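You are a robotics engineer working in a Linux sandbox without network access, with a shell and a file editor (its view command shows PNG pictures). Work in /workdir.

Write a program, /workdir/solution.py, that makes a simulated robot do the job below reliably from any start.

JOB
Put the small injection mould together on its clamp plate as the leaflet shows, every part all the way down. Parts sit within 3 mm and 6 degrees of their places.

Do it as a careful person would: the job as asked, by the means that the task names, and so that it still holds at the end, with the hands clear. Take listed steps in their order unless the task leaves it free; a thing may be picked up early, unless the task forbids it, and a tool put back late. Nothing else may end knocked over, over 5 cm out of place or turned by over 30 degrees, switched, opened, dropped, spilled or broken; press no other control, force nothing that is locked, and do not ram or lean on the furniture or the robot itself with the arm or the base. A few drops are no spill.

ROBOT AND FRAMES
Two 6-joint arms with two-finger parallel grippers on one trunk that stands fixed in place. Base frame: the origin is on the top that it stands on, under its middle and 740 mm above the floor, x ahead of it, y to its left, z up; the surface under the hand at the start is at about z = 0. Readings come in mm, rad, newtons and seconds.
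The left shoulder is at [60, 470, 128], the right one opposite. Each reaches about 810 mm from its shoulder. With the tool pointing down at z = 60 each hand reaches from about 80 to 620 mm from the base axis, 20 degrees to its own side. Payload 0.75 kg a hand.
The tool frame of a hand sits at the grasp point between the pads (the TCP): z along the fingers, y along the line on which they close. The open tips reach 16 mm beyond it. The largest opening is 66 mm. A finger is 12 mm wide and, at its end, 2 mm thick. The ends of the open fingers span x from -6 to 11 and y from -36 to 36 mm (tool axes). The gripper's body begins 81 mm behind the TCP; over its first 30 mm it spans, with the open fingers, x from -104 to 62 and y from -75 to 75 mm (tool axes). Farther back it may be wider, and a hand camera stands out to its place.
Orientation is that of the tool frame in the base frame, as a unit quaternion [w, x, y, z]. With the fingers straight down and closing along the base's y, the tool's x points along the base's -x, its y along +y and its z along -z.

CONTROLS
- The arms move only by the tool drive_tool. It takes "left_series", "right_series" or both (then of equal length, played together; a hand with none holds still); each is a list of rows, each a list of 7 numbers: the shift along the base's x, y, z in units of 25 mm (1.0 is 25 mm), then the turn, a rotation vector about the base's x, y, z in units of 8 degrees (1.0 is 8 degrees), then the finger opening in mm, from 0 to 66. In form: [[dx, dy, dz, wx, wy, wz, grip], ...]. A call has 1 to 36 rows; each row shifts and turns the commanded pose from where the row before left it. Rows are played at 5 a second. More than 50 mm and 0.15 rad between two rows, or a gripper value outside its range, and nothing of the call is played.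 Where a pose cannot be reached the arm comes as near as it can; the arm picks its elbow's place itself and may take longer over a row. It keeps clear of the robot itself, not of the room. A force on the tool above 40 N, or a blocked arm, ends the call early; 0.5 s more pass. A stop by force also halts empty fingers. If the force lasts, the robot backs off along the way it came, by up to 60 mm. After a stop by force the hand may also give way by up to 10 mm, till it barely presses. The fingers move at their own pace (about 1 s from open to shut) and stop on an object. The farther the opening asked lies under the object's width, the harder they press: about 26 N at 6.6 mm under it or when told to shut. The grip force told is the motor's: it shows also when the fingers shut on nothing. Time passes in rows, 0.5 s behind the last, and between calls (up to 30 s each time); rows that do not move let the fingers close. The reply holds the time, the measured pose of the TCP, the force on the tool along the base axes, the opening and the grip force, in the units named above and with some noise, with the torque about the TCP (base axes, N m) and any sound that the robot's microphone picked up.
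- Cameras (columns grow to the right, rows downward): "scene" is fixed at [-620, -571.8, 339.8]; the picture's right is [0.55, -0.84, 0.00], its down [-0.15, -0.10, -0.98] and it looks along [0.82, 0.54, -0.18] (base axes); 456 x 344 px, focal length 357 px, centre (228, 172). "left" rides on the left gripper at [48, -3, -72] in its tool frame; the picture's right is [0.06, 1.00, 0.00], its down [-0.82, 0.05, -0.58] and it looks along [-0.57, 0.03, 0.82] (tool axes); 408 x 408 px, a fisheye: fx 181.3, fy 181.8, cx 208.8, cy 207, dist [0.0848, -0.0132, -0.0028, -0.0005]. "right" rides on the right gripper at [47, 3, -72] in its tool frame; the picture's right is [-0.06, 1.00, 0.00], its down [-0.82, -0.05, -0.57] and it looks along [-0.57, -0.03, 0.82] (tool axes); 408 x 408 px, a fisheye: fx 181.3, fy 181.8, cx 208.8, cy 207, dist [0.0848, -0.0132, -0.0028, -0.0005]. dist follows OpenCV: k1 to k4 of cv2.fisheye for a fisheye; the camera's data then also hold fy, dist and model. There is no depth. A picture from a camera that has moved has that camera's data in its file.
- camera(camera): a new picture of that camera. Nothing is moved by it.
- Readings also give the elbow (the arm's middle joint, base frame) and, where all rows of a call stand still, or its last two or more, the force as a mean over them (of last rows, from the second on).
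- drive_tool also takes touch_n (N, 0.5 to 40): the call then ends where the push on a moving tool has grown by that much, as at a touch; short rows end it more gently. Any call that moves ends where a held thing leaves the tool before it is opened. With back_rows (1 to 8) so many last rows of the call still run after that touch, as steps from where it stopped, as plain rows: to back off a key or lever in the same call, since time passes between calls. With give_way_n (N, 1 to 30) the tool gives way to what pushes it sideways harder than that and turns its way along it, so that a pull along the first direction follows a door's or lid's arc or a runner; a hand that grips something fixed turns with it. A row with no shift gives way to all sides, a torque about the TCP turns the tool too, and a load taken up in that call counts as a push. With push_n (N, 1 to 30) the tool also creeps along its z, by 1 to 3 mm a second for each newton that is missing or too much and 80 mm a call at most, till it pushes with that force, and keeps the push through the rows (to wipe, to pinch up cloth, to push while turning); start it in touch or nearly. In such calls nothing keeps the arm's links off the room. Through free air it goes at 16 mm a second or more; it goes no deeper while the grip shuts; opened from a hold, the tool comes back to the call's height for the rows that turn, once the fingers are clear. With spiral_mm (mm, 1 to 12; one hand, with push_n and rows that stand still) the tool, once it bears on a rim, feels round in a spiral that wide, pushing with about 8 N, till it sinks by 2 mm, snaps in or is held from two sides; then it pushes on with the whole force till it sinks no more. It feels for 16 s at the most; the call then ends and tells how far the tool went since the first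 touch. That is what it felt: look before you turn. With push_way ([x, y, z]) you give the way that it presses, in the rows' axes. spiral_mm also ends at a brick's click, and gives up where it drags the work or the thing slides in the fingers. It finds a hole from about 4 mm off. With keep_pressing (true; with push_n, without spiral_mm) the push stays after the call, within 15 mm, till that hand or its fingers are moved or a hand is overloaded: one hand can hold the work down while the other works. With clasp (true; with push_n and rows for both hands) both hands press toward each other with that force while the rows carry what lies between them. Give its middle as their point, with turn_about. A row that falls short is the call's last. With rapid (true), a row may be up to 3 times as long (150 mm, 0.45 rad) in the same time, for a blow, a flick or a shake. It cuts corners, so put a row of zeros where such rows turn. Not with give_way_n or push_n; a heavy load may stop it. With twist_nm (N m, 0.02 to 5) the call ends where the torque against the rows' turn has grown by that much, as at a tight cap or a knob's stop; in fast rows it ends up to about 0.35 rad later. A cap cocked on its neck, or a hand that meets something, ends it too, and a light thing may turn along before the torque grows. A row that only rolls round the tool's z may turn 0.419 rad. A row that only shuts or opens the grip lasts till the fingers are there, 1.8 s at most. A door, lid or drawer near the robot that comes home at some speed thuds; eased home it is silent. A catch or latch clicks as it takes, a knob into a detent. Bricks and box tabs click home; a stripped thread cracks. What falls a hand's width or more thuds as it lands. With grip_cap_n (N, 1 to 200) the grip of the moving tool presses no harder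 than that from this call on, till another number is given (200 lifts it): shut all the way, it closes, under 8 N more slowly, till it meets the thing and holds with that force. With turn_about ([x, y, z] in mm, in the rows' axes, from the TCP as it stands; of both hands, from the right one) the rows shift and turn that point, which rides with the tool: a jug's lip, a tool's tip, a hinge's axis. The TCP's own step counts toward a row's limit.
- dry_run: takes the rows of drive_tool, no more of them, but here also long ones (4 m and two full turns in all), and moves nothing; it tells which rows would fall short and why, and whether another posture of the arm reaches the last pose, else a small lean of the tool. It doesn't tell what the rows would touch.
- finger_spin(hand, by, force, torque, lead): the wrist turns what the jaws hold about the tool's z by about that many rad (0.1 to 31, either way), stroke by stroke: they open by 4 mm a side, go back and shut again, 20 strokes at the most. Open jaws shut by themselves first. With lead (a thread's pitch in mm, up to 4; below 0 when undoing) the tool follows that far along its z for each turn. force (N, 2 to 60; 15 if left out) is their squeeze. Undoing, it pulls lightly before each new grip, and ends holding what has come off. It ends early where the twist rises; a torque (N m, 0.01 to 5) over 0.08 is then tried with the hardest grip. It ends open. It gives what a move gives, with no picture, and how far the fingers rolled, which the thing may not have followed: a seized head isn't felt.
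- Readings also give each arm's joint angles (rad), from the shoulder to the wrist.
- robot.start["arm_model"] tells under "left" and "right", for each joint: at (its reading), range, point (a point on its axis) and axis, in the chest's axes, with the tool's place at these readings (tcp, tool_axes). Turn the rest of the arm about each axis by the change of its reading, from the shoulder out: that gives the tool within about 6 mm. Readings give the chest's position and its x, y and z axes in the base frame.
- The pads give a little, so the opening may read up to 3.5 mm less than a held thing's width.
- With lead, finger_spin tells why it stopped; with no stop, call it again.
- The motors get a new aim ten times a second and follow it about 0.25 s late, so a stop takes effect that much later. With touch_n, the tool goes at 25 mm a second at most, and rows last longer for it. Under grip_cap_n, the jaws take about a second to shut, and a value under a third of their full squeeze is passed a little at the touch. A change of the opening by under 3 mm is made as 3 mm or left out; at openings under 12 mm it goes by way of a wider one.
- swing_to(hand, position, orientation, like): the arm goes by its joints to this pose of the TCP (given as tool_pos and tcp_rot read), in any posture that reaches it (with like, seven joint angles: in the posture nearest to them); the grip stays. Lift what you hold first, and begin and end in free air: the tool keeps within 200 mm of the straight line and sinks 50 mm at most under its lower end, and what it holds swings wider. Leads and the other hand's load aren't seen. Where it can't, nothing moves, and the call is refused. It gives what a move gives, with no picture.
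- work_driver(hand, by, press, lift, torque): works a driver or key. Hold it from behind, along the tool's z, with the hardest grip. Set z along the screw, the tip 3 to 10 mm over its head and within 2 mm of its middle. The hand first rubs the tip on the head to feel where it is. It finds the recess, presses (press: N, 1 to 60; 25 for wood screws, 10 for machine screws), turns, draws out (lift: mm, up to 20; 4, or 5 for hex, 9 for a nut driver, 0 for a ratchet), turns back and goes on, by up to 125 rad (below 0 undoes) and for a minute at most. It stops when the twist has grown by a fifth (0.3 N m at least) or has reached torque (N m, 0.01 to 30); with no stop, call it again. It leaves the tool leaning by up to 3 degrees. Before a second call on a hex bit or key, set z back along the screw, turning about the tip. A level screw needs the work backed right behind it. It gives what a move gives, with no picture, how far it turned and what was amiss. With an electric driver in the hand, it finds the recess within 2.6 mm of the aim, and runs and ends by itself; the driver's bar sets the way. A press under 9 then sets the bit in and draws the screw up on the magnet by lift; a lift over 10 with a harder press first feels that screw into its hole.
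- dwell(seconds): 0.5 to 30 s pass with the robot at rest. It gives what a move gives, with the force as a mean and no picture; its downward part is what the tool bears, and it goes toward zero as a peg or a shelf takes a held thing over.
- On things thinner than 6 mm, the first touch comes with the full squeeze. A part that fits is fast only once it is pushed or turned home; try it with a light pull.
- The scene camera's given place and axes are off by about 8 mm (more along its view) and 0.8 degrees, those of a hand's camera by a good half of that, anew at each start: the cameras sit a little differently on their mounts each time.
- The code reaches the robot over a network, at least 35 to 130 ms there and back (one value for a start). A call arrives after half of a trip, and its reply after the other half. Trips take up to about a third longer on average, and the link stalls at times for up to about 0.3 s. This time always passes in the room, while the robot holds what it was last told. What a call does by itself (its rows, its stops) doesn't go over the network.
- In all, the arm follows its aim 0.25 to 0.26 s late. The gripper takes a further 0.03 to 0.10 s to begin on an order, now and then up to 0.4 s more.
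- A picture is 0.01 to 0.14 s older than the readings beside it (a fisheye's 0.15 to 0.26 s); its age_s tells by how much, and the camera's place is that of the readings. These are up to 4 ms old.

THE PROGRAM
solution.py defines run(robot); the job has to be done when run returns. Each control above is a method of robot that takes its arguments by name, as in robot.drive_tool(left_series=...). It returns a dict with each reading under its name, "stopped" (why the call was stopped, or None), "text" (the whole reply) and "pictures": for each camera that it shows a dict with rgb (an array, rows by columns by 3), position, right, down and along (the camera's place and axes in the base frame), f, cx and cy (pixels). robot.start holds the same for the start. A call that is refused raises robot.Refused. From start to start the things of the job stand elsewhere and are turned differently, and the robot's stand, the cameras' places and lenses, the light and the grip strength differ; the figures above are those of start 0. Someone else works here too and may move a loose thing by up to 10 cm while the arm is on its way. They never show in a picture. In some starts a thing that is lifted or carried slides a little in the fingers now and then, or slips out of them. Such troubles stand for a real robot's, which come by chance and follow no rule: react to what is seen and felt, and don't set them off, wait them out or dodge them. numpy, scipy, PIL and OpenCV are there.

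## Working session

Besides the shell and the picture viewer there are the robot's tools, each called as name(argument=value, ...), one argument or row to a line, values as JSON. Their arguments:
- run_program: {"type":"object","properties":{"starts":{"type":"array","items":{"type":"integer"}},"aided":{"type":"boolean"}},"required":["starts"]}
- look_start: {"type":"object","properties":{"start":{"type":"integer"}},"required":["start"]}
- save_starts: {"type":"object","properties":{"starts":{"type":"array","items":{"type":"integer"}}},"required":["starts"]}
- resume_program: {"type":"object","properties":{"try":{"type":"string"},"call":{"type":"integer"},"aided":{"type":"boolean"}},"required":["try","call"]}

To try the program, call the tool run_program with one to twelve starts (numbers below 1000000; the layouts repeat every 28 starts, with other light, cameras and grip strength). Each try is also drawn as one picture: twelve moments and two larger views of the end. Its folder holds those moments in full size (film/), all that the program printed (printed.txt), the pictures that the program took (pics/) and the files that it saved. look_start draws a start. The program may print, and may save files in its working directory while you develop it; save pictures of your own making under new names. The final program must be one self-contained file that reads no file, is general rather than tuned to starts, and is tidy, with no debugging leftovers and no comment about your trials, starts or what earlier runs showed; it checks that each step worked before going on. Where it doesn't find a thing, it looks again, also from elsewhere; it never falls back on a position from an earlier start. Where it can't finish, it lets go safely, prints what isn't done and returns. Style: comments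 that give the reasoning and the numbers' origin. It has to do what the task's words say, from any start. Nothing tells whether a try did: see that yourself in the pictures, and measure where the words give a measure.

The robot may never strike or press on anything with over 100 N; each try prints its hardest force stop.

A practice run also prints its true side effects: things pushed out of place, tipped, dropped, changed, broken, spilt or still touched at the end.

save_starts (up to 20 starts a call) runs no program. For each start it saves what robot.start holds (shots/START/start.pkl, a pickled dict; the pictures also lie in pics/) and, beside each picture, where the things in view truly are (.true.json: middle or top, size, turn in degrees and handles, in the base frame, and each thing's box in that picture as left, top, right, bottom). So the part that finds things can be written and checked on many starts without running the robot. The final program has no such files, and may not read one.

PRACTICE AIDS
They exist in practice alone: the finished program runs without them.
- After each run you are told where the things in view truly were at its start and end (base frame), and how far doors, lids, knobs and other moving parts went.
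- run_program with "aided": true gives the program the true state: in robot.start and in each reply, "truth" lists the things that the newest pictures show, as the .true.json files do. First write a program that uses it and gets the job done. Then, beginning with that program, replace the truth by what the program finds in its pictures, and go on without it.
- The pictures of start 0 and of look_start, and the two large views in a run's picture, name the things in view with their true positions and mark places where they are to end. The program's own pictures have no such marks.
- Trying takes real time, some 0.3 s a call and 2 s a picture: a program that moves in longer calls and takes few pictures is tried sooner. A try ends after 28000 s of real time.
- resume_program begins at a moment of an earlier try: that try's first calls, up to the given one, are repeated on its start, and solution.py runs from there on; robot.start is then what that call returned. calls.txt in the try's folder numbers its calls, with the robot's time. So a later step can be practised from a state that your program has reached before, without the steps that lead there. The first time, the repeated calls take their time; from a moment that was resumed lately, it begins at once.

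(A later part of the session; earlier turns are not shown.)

```bash
cd /workdir && cat src/p4*.py
```

```text
# ---------------------------------------------------------------------------------------------
# What is known: one Kalman filter over the poses of all things and the errors of both arms
# ---------------------------------------------------------------------------------------------

ON_TABLE = spread(0.0, 0.15, 0.001, 0.0)  # how exactly a thing lies flat on what bears it
ANYWHERE = spread(40.0, 0.0, 0.0, 0.5)
ASKEW = spread(0.0, 3.0, 0.08, 0.0)  # what has fallen may lean on something


class Body:
    """A pose in the frame of a parent: a body, a hand, or the table if there is none."""

    def __init__(self, world, shape, local=None, parent=None, covariance=np.zeros((6, 6))):
        self.world, self.shape, self.slot = world, shape, world.enrol(self, 6)
        self.put(local, parent, covariance)
        self.lost, self.fallen, self.support = local is None, False, 0.0

    def put(self, local, parent, covariance):
        self.local, self.parent, self.lost = local, parent, False
        self.world.covariance[self.slot] = self.world.covariance[:, self.slot] = 0
        self.loosen(covariance)

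    def drop(self, near):
        """Note that the body has fallen, and is to be sought near this pose."""
        self.shape = self.shape.part
        self.put(flat(*near[:2, 3], 0), None, ON_TABLE)
        self.lost = self.fallen = True

    def loosen(self, covariance):
        self.world.covariance[self.slot, self.slot] += covariance

    def known(self):
        return self.local is not None and (not isinstance(self.parent, Body) or self.parent.known())

    def pose(self):
        return self.parent.pose() @ self.local if self.parent else self.local

    def motion(self):
        """How the body moves, as a twist in the base frame, with each of the filter's states."""
        m = self.parent.motion() if self.parent else np.zeros((6, len(self.world.covariance)))
        m[:, self.slot] = adjoint(self.pose())
        return m

    def correct(self, change):
        if self.local is not None:
            self.local = self.local @ from_twist(change)


class Hand:
    """Where a hand truly is. Each joint is off its reading by a fixed angle and by a small
    one that changes with posture and load; the camera sits a little off its nominal mount."""
    FIXED, VARYING = np.array([1.3, 1.2, 1.2, 2.5, 2.5, 2.5]) * DEG, 0.005

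    def __init__(self, world, name, q, camera):
        self.world, self.name, self.q = world, name, q
        self.slot, self.errors, self.q_seen = world.enrol(self, 12), np.zeros(12), q
        world.covariance[self.slot, self.slot] = np.diag(np.r_[self.FIXED, [self.VARYING] * 6] ** 2)
        self.nominal_mount = inverse(forward(name, q)[0]) @ camera
        self.camera = Body(world, None, self.nominal_mount, self, spread(3.5, 5.5, 0.008, 0.008))
        self.fingers = Body(world, None, np.eye(4), self)
        self.table = self.picture = None

    def load(self):
        return next((b for b in self.world.bodies if b.parent is self), None)

    def offset(self):
        return self.errors[:6] + self.errors[6:]

    def pose(self, q=None):
        return forward(self.name, (self.q if q is None else q) + self.offset())[0]

    def joints_for(self, tool):
        """The readings at which the tool truly has this pose; None beyond reach."""
        q = backward(self.name, tool)
        return None if q is None else q - self.offset()

    def motion(self):
        m = np.zeros((6, len(self.world.covariance)))
        m[:, self.slot] = np.tile(forward(self.name, self.q + self.offset())[1], 2)
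        return m

    def correct(self, change):
        self.errors += change

    def loosen(self):
        slot = slice(self.slot.start, self.slot.start + 6)
        self.world.covariance[slot, slot] += np.diag(self.FIXED / 2) ** 2

    def forget(self, kept):
        """Let the varying errors fade: kept is their correlation with what they were."""
        slot = slice(self.slot.start + 6, self.slot.stop)
        self.errors[6:] *= kept
        self.world.covariance[slot] *= kept
        self.world.covariance[:, slot] *= kept
        self.world.covariance[slot, slot] += np.eye(6) * self.VARYING ** 2 * (1 - kept ** 2)


class World:
    def __init__(self):
        self.covariance, self.members = np.zeros((0, 0)), []
        self.mould, self.block = Body(self, Mould()), Body(self, BLOCK)
        loose = [Body(self, s) for s in (CORE, CAVITY, EJECTOR, RING, SPACER, SPACER, INSERT, INSERT)]
        pocketed = [Body(self, shape, place, self.block, spread(0.6, 0.2, 0.02, 0.01))
                    for shape, places in POCKETS.items() for place in places]
        self.bodies = [self.mould, self.block] + loose + pocketed

    def enrol(self, member, size):
        start = len(self.covariance)
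        self.covariance = np.pad(self.covariance, (0, size))
        self.members.append(member)
        return slice(start, start + size)

    def relative(self, hand, body):
        """The body's pose in the camera's frame, and how its twist follows the states."""
        t = body.pose()
        return (inverse(hand.camera.pose()) @ t,
                adjoint(inverse(t)) @ (body.motion() - hand.camera.motion()))

    def doubt(self, hand, body, axes=2):
        """By how many mm the body may be off its expected place in the camera's frame."""
        rows = self.relative(hand, body)[1][:axes]
        return np.sqrt(np.trace(rows @ self.covariance @ rows.T))

    def update(self, hand, body, fit):
        """An iterated Kalman update with a fitted pose. That is trusted to 0.1 mm at best, and
        less where edges are missing, since the rest may then be the wrong ones."""
        floor = spread(0.1, 0.15, 0.0012, 0.001) * (1 + 8 * ramp(fit.support, 0.9, 0.4)) ** 2
        soften = np.linalg.inv(np.eye(6) + fit.info @ floor)
        info, pull, total = soften @ fit.info, soften @ fit.pull, np.zeros(len(self.covariance))
        for _ in range(3):
            expected, rows = self.relative(hand, body)
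            cross = self.covariance @ rows.T
            gain = cross @ np.linalg.inv(np.eye(6) + info @ rows @ cross)
            change = gain @ (info @ (to_twist(inverse(expected) @ fit.pose) + rows @ total) + pull) - total
            for member in self.members:
                member.correct(change[member.slot])
            total += change
        self.covariance -= gain @ info @ cross.T
        self.covariance = (self.covariance + self.covariance.T) / 2
        body.lost, body.support = False, fit.support

    def fit(self, hand, picture, body, slack=0.0, guess=None, reach=None):
        """Fit a body's edges, from its expected pose or a guess; slack widens the prior.
        The fit's surprise is its distance from the expected pose in standard deviations."""
        expected, rows = self.relative(hand, body)
        covariance = rows @ self.covariance @ rows.T + spread(0.3, 0.3, 0.004, 0.004)
        if reach is None:
            doubt = np.sqrt(np.trace(covariance[:3, :3])) * picture.focal[0] / norm(expected[:3, 3])
            reach = min(14, 2.5 + 1.5 * doubt)
        reaches = [r for r in (14, 10, 7, 5, 3.5) if r < reach] + [2.5, 2.0]
        fit = Fit(picture, body.shape, expected if guess is None else guess, expected,
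                  4 * covariance + slack, self.in_front(hand, body), [reach] + reaches)
        astray = to_twist(inverse(expected) @ fit.pose)
        if body.shape.round:
            astray[5] = 0
        fit.surprise = np.sqrt(astray @ np.linalg.solve(covariance, astray))
        return fit

    def fit_widely(self, hand, picture, body, tries, slack=0.0, guess=None):
        """The best supported of many fits that begin at poses drawn from what is to be expected.
        A guess from the colour search fixes the bearing and the yaw, but not distance and tilt."""
        expected, rows = self.relative(hand, body)
        doubt = rows @ self.covariance @ rows.T + slack
        if guess is None:
            best, guess = self.fit(hand, picture, body, slack), expected
        else:
            best, ray = self.fit(hand, picture, body, slack, guess, 4), inverse(guess)[:3, 3]
            info = np.diag([0, 0, 0, 0, 0, 1 / 0.02 ** 2])
            info[:3, :3] = (np.eye(3) - np.outer(ray, ray) / (ray @ ray)) / 1.5 ** 2
            doubt = np.linalg.solve(np.eye(6) + doubt @ info, doubt)
        if best.seen < 12 and not np.any(slack):
            return best
        # The direction of the greatest doubt is stepped through evenly, the others are drawn.
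        draws = np.random.default_rng(0).normal(size=(tries, 6))
        draws[:, -1] = sorted(np.linspace(-1, 1, tries) * tries ** 0.2, key=abs)
        variances, axes = np.linalg.eigh(doubt)
        for x in draws * np.sqrt(np.abs(variances)) @ axes.T:
            if best.support > 0.92:
                break
            fit = self.fit(hand, picture, body, slack, guess @ from_twist(1.3 * x), 4)
            best = max(best, fit, key=lambda f: f.support * f.seen ** 0.25)
        return best

    def in_front(self, hand, body):
        """What may hide a body: each shape, the camera in its frame, and a margin."""
        camera, others = hand.camera.pose(), []

        def cone(b):
            ray = apply(b.pose(), Z * b.shape.height / 2) - camera[:3, 3]
            size = np.hypot(b.shape.radius, b.shape.height / 2)
            return ray / norm(ray), np.arcsin(min(1, size / norm(ray)))

        for b in self.bodies if body in self.bodies else ():
            if b is not body and b.known() and not b.lost:
                (ray, angle), (other_ray, other_angle) = cone(body), cone(b)
                if ray @ other_ray > np.cos(angle + other_angle):
                    others.append((b.shape, inverse(b.pose()) @ camera, 0.4 if b is body.parent else 1.0))
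        return others

    def share_from(self, hand, q, body):
        """How much of a body's outline the hand's camera would see from these joints."""
        kept, hand.q = hand.q, q
        hand.picture.mask_fingers(hand.camera.local, hand.gap)
        share = in_view(hand.picture, body.shape, self.relative(hand, body)[0], self.in_front(hand, body))[4]
        hand.q = kept
        return share

    def see(self, hand, data, gap):
        """Take in a picture. Returns the bodies that it confirms."""
        picture = hand.picture = Picture(data)
        q = backward(hand.name, camera_pose(data) @ inverse(hand.nominal_mount))
        hand.q = q + np.rint((hand.q - q) / (2 * np.pi)) * 2 * np.pi
        # Gravity does the same to the arm at any angle of the waist, and nearly so of the last joint.
        hand.forget(np.exp(-norm((hand.q - hand.q_seen) * (0.5, 1.5, 1.5, 1, 1, 0.3)) ** 2 - 0.005))
        hand.q_seen = hand.q
        if not hand.load() and gap > OPEN - 2:
            self.see_fingers(hand, picture, gap)
        picture.mask_fingers(hand.camera.local, gap)
        if hand.table is None:
            hand.table = picture.table_colour(hand.camera.pose())
        picture.classify(hand.table)
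        seen = []
        # The big things come first: they settle where the camera is, so that small ones, which
        # have twins, are not mistaken for each other.
        for body in sorted(self.bodies, key=lambda b: (b.parent is not hand, -b.shape.radius)):
            if body.fallen and body.lost:
                continue
            if body.known() and self.doubt(hand, body) > 8 > body.shape.radius - 30:
                continue
            if (body.known() and self.follow(hand, picture, body)
                    or body.lost and body.parent is None and self.discover(hand, picture, body, seen)):
                seen.append(body)
        return seen + [b for b in self.bodies if b.fallen and b.lost and self.recover(hand, picture, b)]

    def see_fingers(self, hand, picture, gap):
        """Settle how the camera sits on the hand. That doesn't change, so one clear view does."""
        if hand.fingers.shape is None:
            hand.fingers.shape = Fingers(gap)
            fit = max((self.fit(hand, picture, hand.fingers, guess=guess, reach=3.5)
                       for guess in hand.fingers.shape.guesses(picture, hand.nominal_mount)),
                      key=lambda f: f.support)
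            if fit.support > 0.84:
                self.update(hand, hand.fingers, fit)
            else:
                hand.fingers.shape = None

    def follow(self, hand, picture, body):
        """Confirm a body where it is expected; if it should show well but doesn't, it is lost."""
        if isinstance(body.parent, Hand) and body.parent is not hand:
            return False
        ray = body.pose()[:3, 3] - hand.camera.pose()[:3, 3]
        if body.parent is not hand and -ray[2] < STEEP * norm(ray):
            return False
        fit = self.fit_widely(hand, picture, body, 6 if self.doubt(hand, body, 3) < 4 else 40)
        if fit.seen < (16 if fit.share > 0.25 else 70):
            return False
        if fit.support > 0.8 and 4.5 < fit.surprise < 9:
            # This is the thing all right, so it was nudged or the arm sags more than thought.
            body.loosen(spread(1.0, 0.3, 0.003, 0.015))
            hand.forget(0.5)
            fit = self.fit(hand, picture, body, guess=fit.pose, reach=2.5)
        if fit.support > 0.5 and fit.surprise < (6 if fit.support > 0.8 else 4.5):
            self.update(hand, body, fit)
            return True
        if fit.share > 0.6 and body.parent is None:
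            body.lost = True
        return False

    def discover(self, hand, picture, body, seen):
        """Search the picture for a thing that stands on the table, not yet seen or moved."""
        camera = hand.camera.pose()
        taken = [b for b in self.bodies if b.known() and body not in (b, b.parent) and b.parent is not hand
                 and (b in seen or b.shape.part is body.shape and not b.lost)]
        if body is self.mould:
            # The mould is known by any of its plates. Those on top have no table round them.
            places = [place @ shift(*-at) for plate, at in body.shape.parts[::-1] if plate.radius > 50
                      for score, place in search(picture, camera, plate, at[2]) if score > (0.15 if at[2] else 0.5)]
        else:
            places = [place for score, place in search(picture, camera, body.shape) if score > 0.5]
        for place in places:
            if any(norm(place[:2, 3] - b.pose()[:2, 3]) < (20 if b in seen else 35) for b in taken):
                continue
            before, other_way = body.local, place @ flat(0, 0, np.pi)
            if before is not None and abs(wrap(yaw_of(place) - yaw_of(before))) > np.pi / 2:
                place = other_way
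            elif before is None and body is self.block:
                springs = picture.patch("blue", inverse(place) @ camera, 38)[:, :2]
                springs = springs[(np.abs(springs) < (62, 16)).all(1)]
                if len(springs) < 10:
                    continue
                place = place if springs[:, 0].mean() < 0 else other_way
            guess = inverse(camera) @ place
            if before is not None and norm(place[:2, 3] - before[:2, 3]) < 50:
                fit = self.fit_widely(hand, picture, body, 16, guess=guess)
                if fit.support > 0.55 and fit.surprise < 4.5:
                    self.update(hand, body, fit)
                    return True
            body.put(place, None, ON_TABLE + ANYWHERE)
            fit = self.fit_widely(hand, picture, body, 16, guess=guess)
            if fit.support > 0.85 and fit.surprise > 4.5 and body.shape.radius > 50:
                # A plate that fits this well does lie flat: it is the hand that was misjudged.
                hand.loosen()
                fit = self.fit(hand, picture, body, guess=fit.pose, reach=2.5)
            if fit.support > 0.55 and fit.share > 0.6 and fit.surprise < 4.5:
                self.update(hand, body, fit)
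                return True
            body.put(before, None, ON_TABLE + spread(2, 0, 0, 0.03))
            body.lost = True
        return False


    def recover(self, hand, picture, body):
        """Search the picture for a part that has fallen. It may lie any way up on the table or on
        a plate, stand in its pocket or hang on its pins. The likeliest of all that is taken."""
        camera, part, mould, before = hand.camera.pose(), body.shape.part, self.mould, body.local
        things = [(s, mould.pose() @ shift(*at)) for s, at in mould.shape.parts]
        things += [(b.shape, b.pose()) for b in self.bodies[1:] if b.known() and not b.lost]
        tops = [(round(at[2, 3] + s.box[2]), s.box[:2], inverse(at)) for s, at in things if s.box]

        def floor_under(place):
            return max([z for z, size, into in tops if np.all(2 * abs(into @ place)[:2, 3] < size)], default=0)

        due, x, seat, meets = STEPS[len(mould.shape.parts) - 1]
        places = [(part, mould.pose() @ shift(x, 0, z)) for z in np.arange(seat, meets, 8) if due is part]
        places += [(part, at @ pocket) for s, at in things if s is BLOCK for pocket in POCKETS.get(part, ())]
        for shape in [part] + [t for t in TIPPED if t.part is part]:
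            for floor in {0, *(top[0] for top in tops)}:
                for score, place in search(picture, camera, shape, floor):
                    if score > (0.1 if floor else 0.25) and floor_under(place) == floor:
                        if part.round and not shape.round:
                            place = by_silhouette(picture, camera, shape, place)
                        places += [(shape, place)] + [(shape, place @ flat(0, 0, np.pi))] * (shape is not part)
        options = []
        for shape, place in places:
            if not any(s.part is part and norm((place - at)[:3, 3]) < 14 for s, at in things):
                body.shape = shape
                body.put(place, None, ASKEW + ANYWHERE)
                fit = self.fit_widely(hand, picture, body, 8, guess=inverse(camera) @ place)
                if fit.support > 0.5 and fit.share > 0.5 and fit.seen > 20 and fit.surprise < 4.5:
                    covered = overlap(picture, shape, fit.pose)
                    note("    candidate", (TIPPED.index(shape) if shape in TIPPED else -1), place[:3, 3], yaw_of(place) / DEG, fit.support, fit.matched, covered, fit.seen, fit.share, fit.surprise)
                    options += [((fit.support + 2 * fit.matched + covered) / 4, shape, place, fit)] * int(covered > 0.3)
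        quality, *best = max(options, key=lambda option: option[0], default=[0])
        if quality < 0.7:
            body.drop(before)
            return False
        body.shape, place, fit = best
        body.put(place, None, ASKEW + ANYWHERE)
        self.update(hand, body, fit)
        return True
```

```bash
cd /workdir && cat src/p5*.py src/p6*.py
```

```text
# ---------------------------------------------------------------------------------------------
# Moving an arm
# ---------------------------------------------------------------------------------------------

class Failed(Exception):
    """A step did not work out."""


# The joints' ranges from the arm model, less a margin; the elbow stays 0.3 rad off straight.
LOWEST = np.array([-2.9, -1.72, 0.5, -2.8, 0.35, -2.9])
HIGHEST = np.array([2.9, 1.15, 3.0, 2.8, 2.13, 2.9])
SHOULDER, ELBOW = 1, 2
HEAVY = np.isin(range(6), (SHOULDER, ELBOW))
TOUCH = 20  # N: friction that turns about changes the force's reading by up to 16 N
GIVE = np.array([0, 1 / 265e3, 1 / 227e3, 0, 0, 0])  # rad for each N mm, measured by pressing


class Arm(Hand):
    """Moves by joints, since friction acts joint by joint: each trails its aim by a lag that
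    depends on the way it turns, and stands still while the aim lies between the two lags."""

    def __init__(self, robot, world, name):
        self.robot, self.name = robot, name
        self.read(robot.start)
        super().__init__(world, name, self.q, camera_pose(robot.start["pictures"][name]))
        self.aim, self.synced, self.grip = self.q.copy(), False, OPEN
        # The lags as measured, with no overhang; they are relearned as the arm moves.
        self.lag = np.array([[-3, 0, -3, -3, -3, -3], [3, 12, 13, 3, 5, 3]]) / 1000

    def read(self, reply):
        side = -SIDE[self.name]
        q = np.delete(reply[self.name + "_joint angles"], 2) * (side, 1, 1, side, 1, side)
        # The angles are rounded to 1 mrad, the tool's place to 0.1 mm: both together are finer.
        tool, twists = forward(self.name, q)
        rows = (adjoint(shift(*-tool[:3, 3])) @ twists)[:3]
        miss = reply[self.name + "_tool_pos"] - tool[:3, 3]
        self.q = q + rows.T @ np.linalg.solve(rows @ rows.T + 170 ** 2 * np.eye(3), miss)
        self.gap = reply[self.name + "_finger_gap"]

    def lags(self, q):
        """Reading less aim for each joint, as it turns up and as it turns down. The shoulder's
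        two grow by 6 and 33 mrad for each 300 mm that the arm's weight hangs out."""
        overhang = UPPER_ARM * np.sin(q[1] + CRANK) + 0.6 * FOREARM * np.sin(q[1] + q[2])
        return self.lag + np.outer([0.006, 0.033], np.eye(6)[SHOULDER]) * overhang / 300

    def reaches(self, tool, margin=0.0):
        """The readings for this pose of the tool, or None if the joints can't get there."""
        q = self.joints_for(tool)
        return q if q is not None and np.all((q > LOWEST + margin) & (q < HIGHEST - margin)) else None

    def play(self, aims, **options):
        """One row for each aim and one at rest. Returns whether all were played in full."""
        steps = [self.aim]
        for aim in aims:
            # A jump across the lags can make a row too long.
            a, b = forward(self.name, steps[-1])[0], forward(self.name, aim)[0]
            n = max(norm(b[:3, 3] - a[:3, 3]) / 46, norm(rotvec(a[:3, :3].T @ b[:3, :3])) / 0.14)
            steps.extend(np.linspace(steps[-1], aim, int(n) + 2)[1:])
        tools = [forward(self.name, q)[0] for q in steps + steps[-1:]]
        rows = [[*(b[:3, 3] - a[:3, 3]) / 25, *rotvec(b[:3, :3] @ a[:3, :3].T) / (8 * DEG), self.grip]
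                for a, b in zip(tools, tools[1:])]
        for series in np.array_split(rows, (len(rows) + 35) // 36):
            reply = self.robot.drive_tool(**{self.name + "_series": series.tolist()}, **options)
            self.read(reply)
            if reply["stopped"] or "out of reach" in reply["text"] or "short" in reply["text"]:
                self.aim, self.synced = self.q.copy(), False  # the robot now aims about where it is
                self.sync()
                self.check_load()
                return False
        self.aim = steps[-1].copy()
        self.check_load()
        return True

    def check_load(self):
        """Fingers that have closed well under a held part's width have lost it."""
        body = self.load()
        if body and self.gap < GRIPS[body.shape][0] - 7:
            body.drop(body.pose())
            raise Failed(f"the {body.shape.name} has slipped from the fingers")

    def sync(self):
        """Rows count from the robot's own aim, which is not told; a swing sets it outright."""
        aim, side = self.q - self.lags(self.q).mean(0), -SIDE[self.name]
        tool = forward(self.name, aim)[0]
        try:
            self.read(self.robot.swing_to(
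                hand=self.name, position=tool[:3, 3].tolist(),
                like=np.insert(aim * (side, 1, 1, side, 1, side), 2, 0).tolist(),
                orientation=np.roll(Rotation.from_matrix(tool[:3, :3]).as_quat(), 1).tolist()))
        except self.robot.Refused:
            return
        self.aim, self.synced = aim, True

    def move(self, path, pace=30.0, touch=False):
        """Follow joint waypoints at so many mm a row, easing in and out, with the lags added.
        With touch, something may be in the way. Returns whether it got through."""
        path = np.vstack([self.q, path])
        tools = [forward(self.name, q)[0] for q in path]
        # A turn of 0.1 rad counts as 30 mm, which keeps both within a row's limits.
        lengths = [max(norm(b[:3, 3] - a[:3, 3]), 300 * np.abs(q - p).max(),
                       300 * norm(rotvec(a[:3, :3].T @ b[:3, :3]))) + 1e-6
                   for a, b, p, q in zip(tools, tools[1:], path, path[1:])]
        ends = np.r_[0, np.cumsum(lengths)]
        n = int(ends[-1] / pace) + 3
        speed = np.minimum(1, np.minimum(np.arange(n) + 0.5, n - 0.5 - np.arange(n)) / 2.5)
        along = np.r_[0, np.cumsum(speed)] / speed.sum() * ends[-1]
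        points = np.array([np.interp(along, ends, column) for column in path.T]).T
        aims, lag, way = [], self.resting_lag(), np.zeros(6)
        for point, ahead in zip(points[1:], [*points[4:], *points[-1:].repeat(3, axis=0)]):
            # A joint takes up its slack only for a way that is worth it.
            step = ahead - (points[len(aims)])
            way = np.where(np.abs(step) > 0.003, np.sign(step), way)
            lag = np.select([way > 0, way < 0], self.lags(point), lag)
            aims.append(point - lag)
        if touch:
            return self.play(aims, touch_n=TOUCH)
        if not self.play(aims):
            return False
        if self.synced:
            # A load shifts both lags alike; the rest is friction, on the side that was tried.
            way *= np.abs(points[-1] - points[0]) > 0.008
            surprise = np.select([way > 0, way < 0], self.q - self.aim - self.lags(self.q), 0)
            self.lag += surprise * (0.25 + 0.25 * np.array([way > 0, way < 0]))
        return True

    def resting_lag(self):
        """For a joint that is to stand: well inside its two lags, where nothing shakes it loose."""
        low, high = self.lags(self.q)
        inset, lag = np.minimum((high - low) / 2, 0.008), self.q - self.aim
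        return np.clip(lag, low + inset, high - inset)

    def nudge(self, change):
        """Turn waist and wrist by small angles. A joint that sticks breaks loose by a jump of
        several mrad, but shaken with a fading swing it lands within 1 or 2 mrad."""
        shaken, before = change != 0, self.q
        aim = self.q + change - np.where(shaken, self.lag.mean(0), self.resting_lag())
        swing = np.array([8, 0, 0, 15, 22, 15]) / 1000 * shaken
        if self.play([aim + swing * k for k in (1.2, -1.1, 0.9, -0.75, 0.6, -0.45, 0.3, -0.15, 0)]):
            self.lag += 0.6 * shaken * (self.q - self.aim - self.lag.mean(0))
            # A heavy joint that crept was not resting between its lags: they lie that way.
            self.lag += 1.2 * HEAVY * (self.q - before)

    def line(self, tool, start=None):
        """Waypoints on the straight line to a pose, as far as it lies within reach."""
        start = self.pose() if start is None else start
        twist = to_twist(inverse(start) @ tool)
        path = []
        for part in np.linspace(0, 1, int(norm(twist[:3]) / 10) + 2)[1:]:
            q = self.reaches(start @ from_twist(twist * part), -0.04)
            if q is not None:
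                path.append(q)
        if not path:
            raise Failed("a pose is out of reach")
        return path

        self.grip = float(np.clip(opening, 0, OPEN))
        self.play([self.aim])

    def press(self, stages, enough=np.inf):
        """Press straight down. Each stage has a force, and a radius in mm by which waist and wrist
        circle meanwhile; it lasts for as long as the hand gets any deeper, up to a depth that is
        enough. Shoulder and elbow are wound up like springs by the torque that the force takes. A
        mere shift of the aim would let them give way, and so tilt the hand and drag it sideways."""
        start, depth = self.pose(), 0.0
        radius = norm((start[:3, 3] - shoulder_of(self.name))[:2])
        for force, sway in stages:
            angles = np.arange(14 if sway else 1) * np.pi / 4
            circle = sway * (np.outer(np.cos(angles), np.eye(6)[0]) / radius
                             + np.outer(np.sin(angles), np.eye(6)[4]) / HAND)
            circle[-3:] *= np.linspace(0.75, 0.25, len(circle[-3:]))[:, None]
            for _ in range(4):
                if depth > enough:
                    break
                q = self.joints_for(shift(z=-depth) @ start)
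                aim = (q - self.rates(shift(*PAD)) * GIVE * force
                       - np.where(HEAVY, self.lags(q)[0], self.lags(q).mean(0)))
                self.play([*np.linspace(self.aim, aim, 5)[1:], *(aim + circle), aim])
                before, depth = depth, start[2, 3] - self.pose()[2, 3]
                note("   press", force, sway, depth)
                if depth < before + 0.6:
                    break
        self.sync()

    def look(self):
        """Take a picture. Returns the bodies that it confirms."""
        return self.world.see(self, self.robot.camera(camera=self.name)["pictures"][self.name], self.gap)

    def correction(self, carried, goal, lever, still=(ELBOW,)):
        """How to bring a frame that rides on the tool to a goal while some joints stay still:
        the change of the joints, how high the frame is over the goal, and the miss sideways
        that is left if the shoulder alone turns."""
        tool, twists = forward(self.name, self.q + self.offset())
        now = tool @ carried
        # A tilt of 3 degrees is given for 1 mm; a turn counts by the lever of the outermost hole.
        weights = np.array([1, 1, 1, 20, 20, lever])
        rows = weights[:, None] * (adjoint(inverse(now)) @ twists)
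        miss = weights * to_twist(inverse(now) @ goal)
        left = miss - rows[:, SHOULDER] * miss[2] / rows[2, SHOULDER]
        rows[:, still] = 0
        change = np.linalg.solve(rows.T @ rows + np.eye(6), rows.T @ miss)
        return change, -miss[2], norm(left[[0, 1, 5]])

    def rates(self, carried):
        """How fast a frame that rides on the tool rises with each joint."""
        tool, twists = forward(self.name, self.q + self.offset())
        return (adjoint(shift(*-(tool @ carried)[:3, 3])) @ twists)[2]

    def sunk(self, carried, depth):
        """The path that lowers a frame on the tool by turning the shoulder alone."""
        return [self.q - np.eye(6)[SHOULDER] * depth / self.rates(carried)[SHOULDER]]

    def line_up(self, carried, goal, lever, tolerance):
        """Stop about 6 mm over a goal, where a turn of the shoulder alone leads to it. Shoulder
        and elbow land up to 4 mm off, so the last is done by waist and wrist. Returns the miss."""
        tool = goal @ inverse(carried)
        q = self.reaches(tool, -0.04)
        if q is None:
            raise Failed("a pose is out of reach")
        radius = norm((goal[:3, 3] - shoulder_of(self.name))[:2])
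        q[SHOULDER] -= 7 / radius
        for _ in range(5):
            change, height, miss = self.correction(carried, goal, lever)
            lean = norm(rotvec(self.pose(self.q + change)[:3, :3].T @ tool[:3, :3]))
            if miss > 8 or lean > 1.0 * DEG or height > 20:
                self.move(self.line(self.pose(q)), 10)
            elif not 2.5 < height < 13:
                self.move(self.sunk(carried, height - 7), 4)
            else:
                break
        for attempt in range(6):
            # The waist's long lever makes it coarse: it is left alone once it is near.
            near = attempt and abs(self.correction(carried, goal, lever)[0][0]) * radius < 1.5
            change, _, miss = self.correction(carried, goal, lever, (0, ELBOW) if near else (ELBOW,))
            change[SHOULDER] = 0
            if miss < tolerance and np.abs(change[3:5]).max() < 0.014:
                break
            self.nudge(change * (np.abs(change) * (radius, 0, 0, 200, 200, max(lever, 20)) > tolerance / 3))
        return self.correction(carried, goal, lever)[2]


# ---------------------------------------------------------------------------------------------
# Planning: how to hold a part, and how to get from here to there
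# ---------------------------------------------------------------------------------------------

TRAVEL = 135.0  # the height of the lowest point under way: the finished mould is 118 mm tall


def gripper_points(gap):
    """Points on the gripper in tool axes, and the room that each should have: the fingers are
    placed by sight to about 2 mm, while the body's place and size are known less well."""
    d = np.r_[0:40:3, 40:98:6][:, None]
    finger = np.vstack([np.hstack([x, y, 16 - d]) for x in (-1 - 0.37 * d, 4 - 0.08 * d, 9 + 0.2 * d)
                        for y in (0.1 * d, 3 + 0.44 * d)])
    body = grid(np.linspace(-104, 62, 18), np.linspace(-75, 75, 16), (-81, -111, -150))
    body = body[(body[:, 2] == -81) | (np.abs(body[:, 1]) == 75) | (np.abs(body[:, 0] + 21) > 82)]
    # The camera, taken as a box 28 mm wide and 20 deep behind its lens.
    camera = grid(*[np.linspace(-14, 14, 5)] * 2, (0, -20)) @ turn(-35 * DEG * Y).T + (48, 0, -72)
    points = np.vstack([on_finger(finger, gap, 1), on_finger(finger, gap, -1), body, camera])
    return points, np.r_[np.tile(2.5 + d[:, 0] / 30, 12), [10] * len(body), [5] * len(camera)]


def distance_to_post(points):
    """The post of the scene camera's mast: a foot, and a pole that leans back."""
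    foot, top = np.array([0, 0, 60.0]), np.array([-110, 0, 560.0])
    along = np.clip((points - foot) @ (top - foot) / norm(top - foot) ** 2, 0, 1)
    pole = norm(points - foot - along[:, None] * (top - foot), axis=1) - 22
    return np.minimum(pole, np.maximum(norm(points[:, :2], axis=1) - 47, points[:, 2] - 62))


def lack_of_room(world, tool, points, room, ignored=()):
    """By how many mm the gripper's points, at worst, have less room than they should."""
    points = apply(tool, points)
    lack = (room - distance_to_post(points)).max()
    for body in world.bodies:
        if body.known() and body not in ignored and not isinstance(body.parent, Hand):
            local = apply(inverse(body.pose()), points)
            near = (local[:, 2] < body.shape.height + 15) & (norm(local[:, :2], axis=1) < body.shape.radius + 15)
            if near.any():
                lack = max(lack, (room[near] - body.shape.distance(local[near])).max())
    return max(0.0, lack)


def past_the_work(points):
    """How far points reach into the back of the table, where the leaflet may stand: its foot is
    280 mm or more ahead, and it leans back by 0.7 mm for each mm of its 265 mm height."""
    return np.max(points[:, 0] - 270 - 0.7 * points[:, 2], where=points[:, 2] < 280, initial=0)


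def envelope(arm):
    """Points on the gripper and under its load, and the room that each should have under way."""
    points, room = gripper_points(arm.gap)
    if arm.load():
        length, width, _ = arm.load().shape.outline
        underside = grid(np.linspace(-0.5, 0.5, 13) * length, np.linspace(-0.5, 0.5, 5) * width, [0])
        points, room = np.vstack([points, apply(arm.load().local, underside)]), np.r_[room, [10] * len(underside)]
    return points, room + 4


def vantage(arm, q, body, slant=None):
    """Joints from which a body shows past the fingers and their load: q with the waist and the
    last joint turned, which leaves the arm's sag as it is. To tell the body's height, the view
    has to slant: by so many mm aside for each mm down."""
    points, room = envelope(arm)
    radius = norm((arm.pose(q)[:3, 3] - shoulder_of(arm.name))[:2])

    def lack(joints):
        tool = arm.pose(joints)
        return lack_of_room(arm.world, tool, points, room) + past_the_work(apply(tool, points)) / 15

    best = np.inf, q
    moves = grid(range(-160, 161, 20), (0, -30, 30, -60, 60, -90, 90) if arm.load() else (0,))
    for effort, aside, roll in sorted((abs(a) / 50 + abs(r) / 20, a, r) for a, r in moves):
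        there = q + np.array([aside / radius, 0, 0, 0, 0, roll * DEG])
        ray = apply(body.pose(), Z * body.shape.height / 2) - (arm.pose(there) @ arm.camera.local)[:3, 3]
        tangent = norm(ray[:2]) / -ray[2]
        cost = effort + (15 * abs(tangent - slant) if slant else 0)
        if cost < best[0] and tangent < 1 and abs(there[5]) < HIGHEST[5]:
            cost += max(lack(q + (there - q) * part) for part in (0.33, 0.67, 1))
            if cost < best[0]:
                cost += 30 * ramp(arm.world.share_from(arm, there, body), 0.55, 0.0)
                best = min(best, (cost, there), key=lambda option: option[0])
    return best[1]


def route(arm, goal):
    """Joint waypoints to a goal: straight there if that is clear, else by way of open space."""
    points, room = envelope(arm)
    side, ways = SIDE[arm.name], [[]]
    for x, y, z in (200, 250, 200), (200, 150, 230), (230, 300, 260), (120, 260, 220):
        via = arm.reaches(pose(hand_down(-side * 70 * DEG), (x, side * y, z)))
        if via is not None:
            ways += [[via], [np.r_[via[:5], arm.q[5]], np.r_[via[:5], goal[5]]]]
    best = np.inf, None
    for way in ways:
        corners = [arm.q, *way, goal]
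        path = np.vstack([np.linspace(a, b, int(np.abs(b - a).max() / 0.06) + 2)[1:]
                          for a, b in zip(corners, corners[1:])])
        lack = 0
        for q in path[1:-1]:
            tool = arm.pose(q)
            lack += (lack_of_room(arm.world, tool, points, room) + max(0, 112 - apply(tool, points)[:, 2].min())
                     + past_the_work(apply(tool, points)) / 100)
        if lack == 0:
            return path
        best = min(best, (lack + 0.3 * len(path), path), key=lambda b: b[0])
    return best[1]


def holding(shape, yaw, pitch):
    """The tool's pose in the frame of a part that it holds."""
    height = GRIPS[shape][1] + 4 + 3 * abs(pitch)
    # Held in its very middle, the ejector plate would bring the camera down on a pillar.
    return pose(hand_down(yaw, pitch), Z * height) @ shift(*-PAD) @ shift(-6 if shape is EJECTOR else 0)


def stand_cost(arm, place, shape, grip, opening, rise, ignored):
    """What speaks against holding a part at a place with this grip, and raising it from there."""
    tool = place @ grip
    low, high = arm.reaches(tool, 0.02), arm.reaches(shift(z=rise) @ tool, 0.02)
    if low is None or high is None or norm(low - high, np.inf) > 1.2:
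        return np.inf
    points, room = gripper_points(opening)
    lack = max(lack_of_room(arm.world, tool, points, room, ignored),
               (room - distance_to_post(apply(shift(z=rise) @ tool, points))).max(),
               (room - apply(tool, points)[:, 2])[room > 4].max())
    wrist = tool[:3, 3] - HAND * tool[:3, 2] - shoulder_of(arm.name)
    awkward = (0.15 * low[5] ** 2 + 0.5 * low[3] ** 2 + 3 * ramp(high[ELBOW], 0.85, 0.5)
               + 3 * ramp(norm(wrist[:2]), 180, 60) + 3 * ramp(norm((tool[:3, 3] - shoulder_of(arm.name))[:2]), 160, 80))
    return awkward + lack + 0.5 * lack ** 2 + past_the_work(apply(tool, points)) / 30


def free_spots(world, body, near):
    """Poses on the table where a part has room all round, the nearest to a point first."""
    spots = grid(range(0, 261, 20), range(-340, 341, 20), [0])
    room = np.minimum(distance_to_post(spots) - 40, 300 - spots[:, 0])
    for other in world.bodies:
        if other.known() and other is not body and not isinstance(other.parent, Hand):
            room = np.minimum(room, other.shape.distance(apply(inverse(other.pose()), spots)))
    cost = norm(spots[:, :2] - near, axis=1) + 8 * np.maximum(0, body.shape.radius + 30 - room)
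    return [flat(x, y, yaw_of(body.pose())) for x, y, _ in spots[np.argsort(cost)]]


def best_plan(arm, body, here, seats):
    """The cheapest way for an arm to take a part from here to one of some seats: its cost, the
    seat, and the tool's pose in the part's frame at picking and in the seat's frame at placing.
    Both grips have the same pitch, but most parts may arrive turned about their axis."""
    shape, width = body.shape, GRIPS[body.shape][0]
    yaws = np.arange(24) * 15 * DEG if shape.round else np.array([0, np.pi])
    put_yaws = yaws if shape is shape.part else (0, np.pi)
    one_way = not shape.round and shape is not shape.part and shape.part not in (SPRING, SPACER)
    best = np.inf, None, None, None
    for pitch in np.array([0, 8, -8, 16, -16, 24, -24, 32, -32, 40, -40]) * DEG:
        base = (pitch / (14 * DEG)) ** 2
        if base > best[0]:
            break
        takes = np.array([holding(shape, yaw, pitch) for yaw in yaws])
        picks = base + np.array([stand_cost(arm, here, shape, grip, min(OPEN, width + 16), TRAVEL - here[2, 3], [body])
                                 for grip in takes])
        for seat, yaw in itertools.product(seats, put_yaws) if picks.min() < best[0] else ():
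            put = holding(shape, yaw, pitch)
            turned = Rotation.from_matrix((inverse(seat @ put) @ here @ takes)[:, :3, :3]).magnitude()
            costs = (picks + np.where(one_way & (yaws != yaw), np.inf, turned * (0.2 if shape.round else 1.5))
                     + stand_cost(arm, seat, shape, put, min(OPEN, width + 9), OVER - seat[2, 3], [body]))
            if costs.min() < best[0]:
                best = costs.min(), seat, takes[costs.argmin()], put
    return best
```

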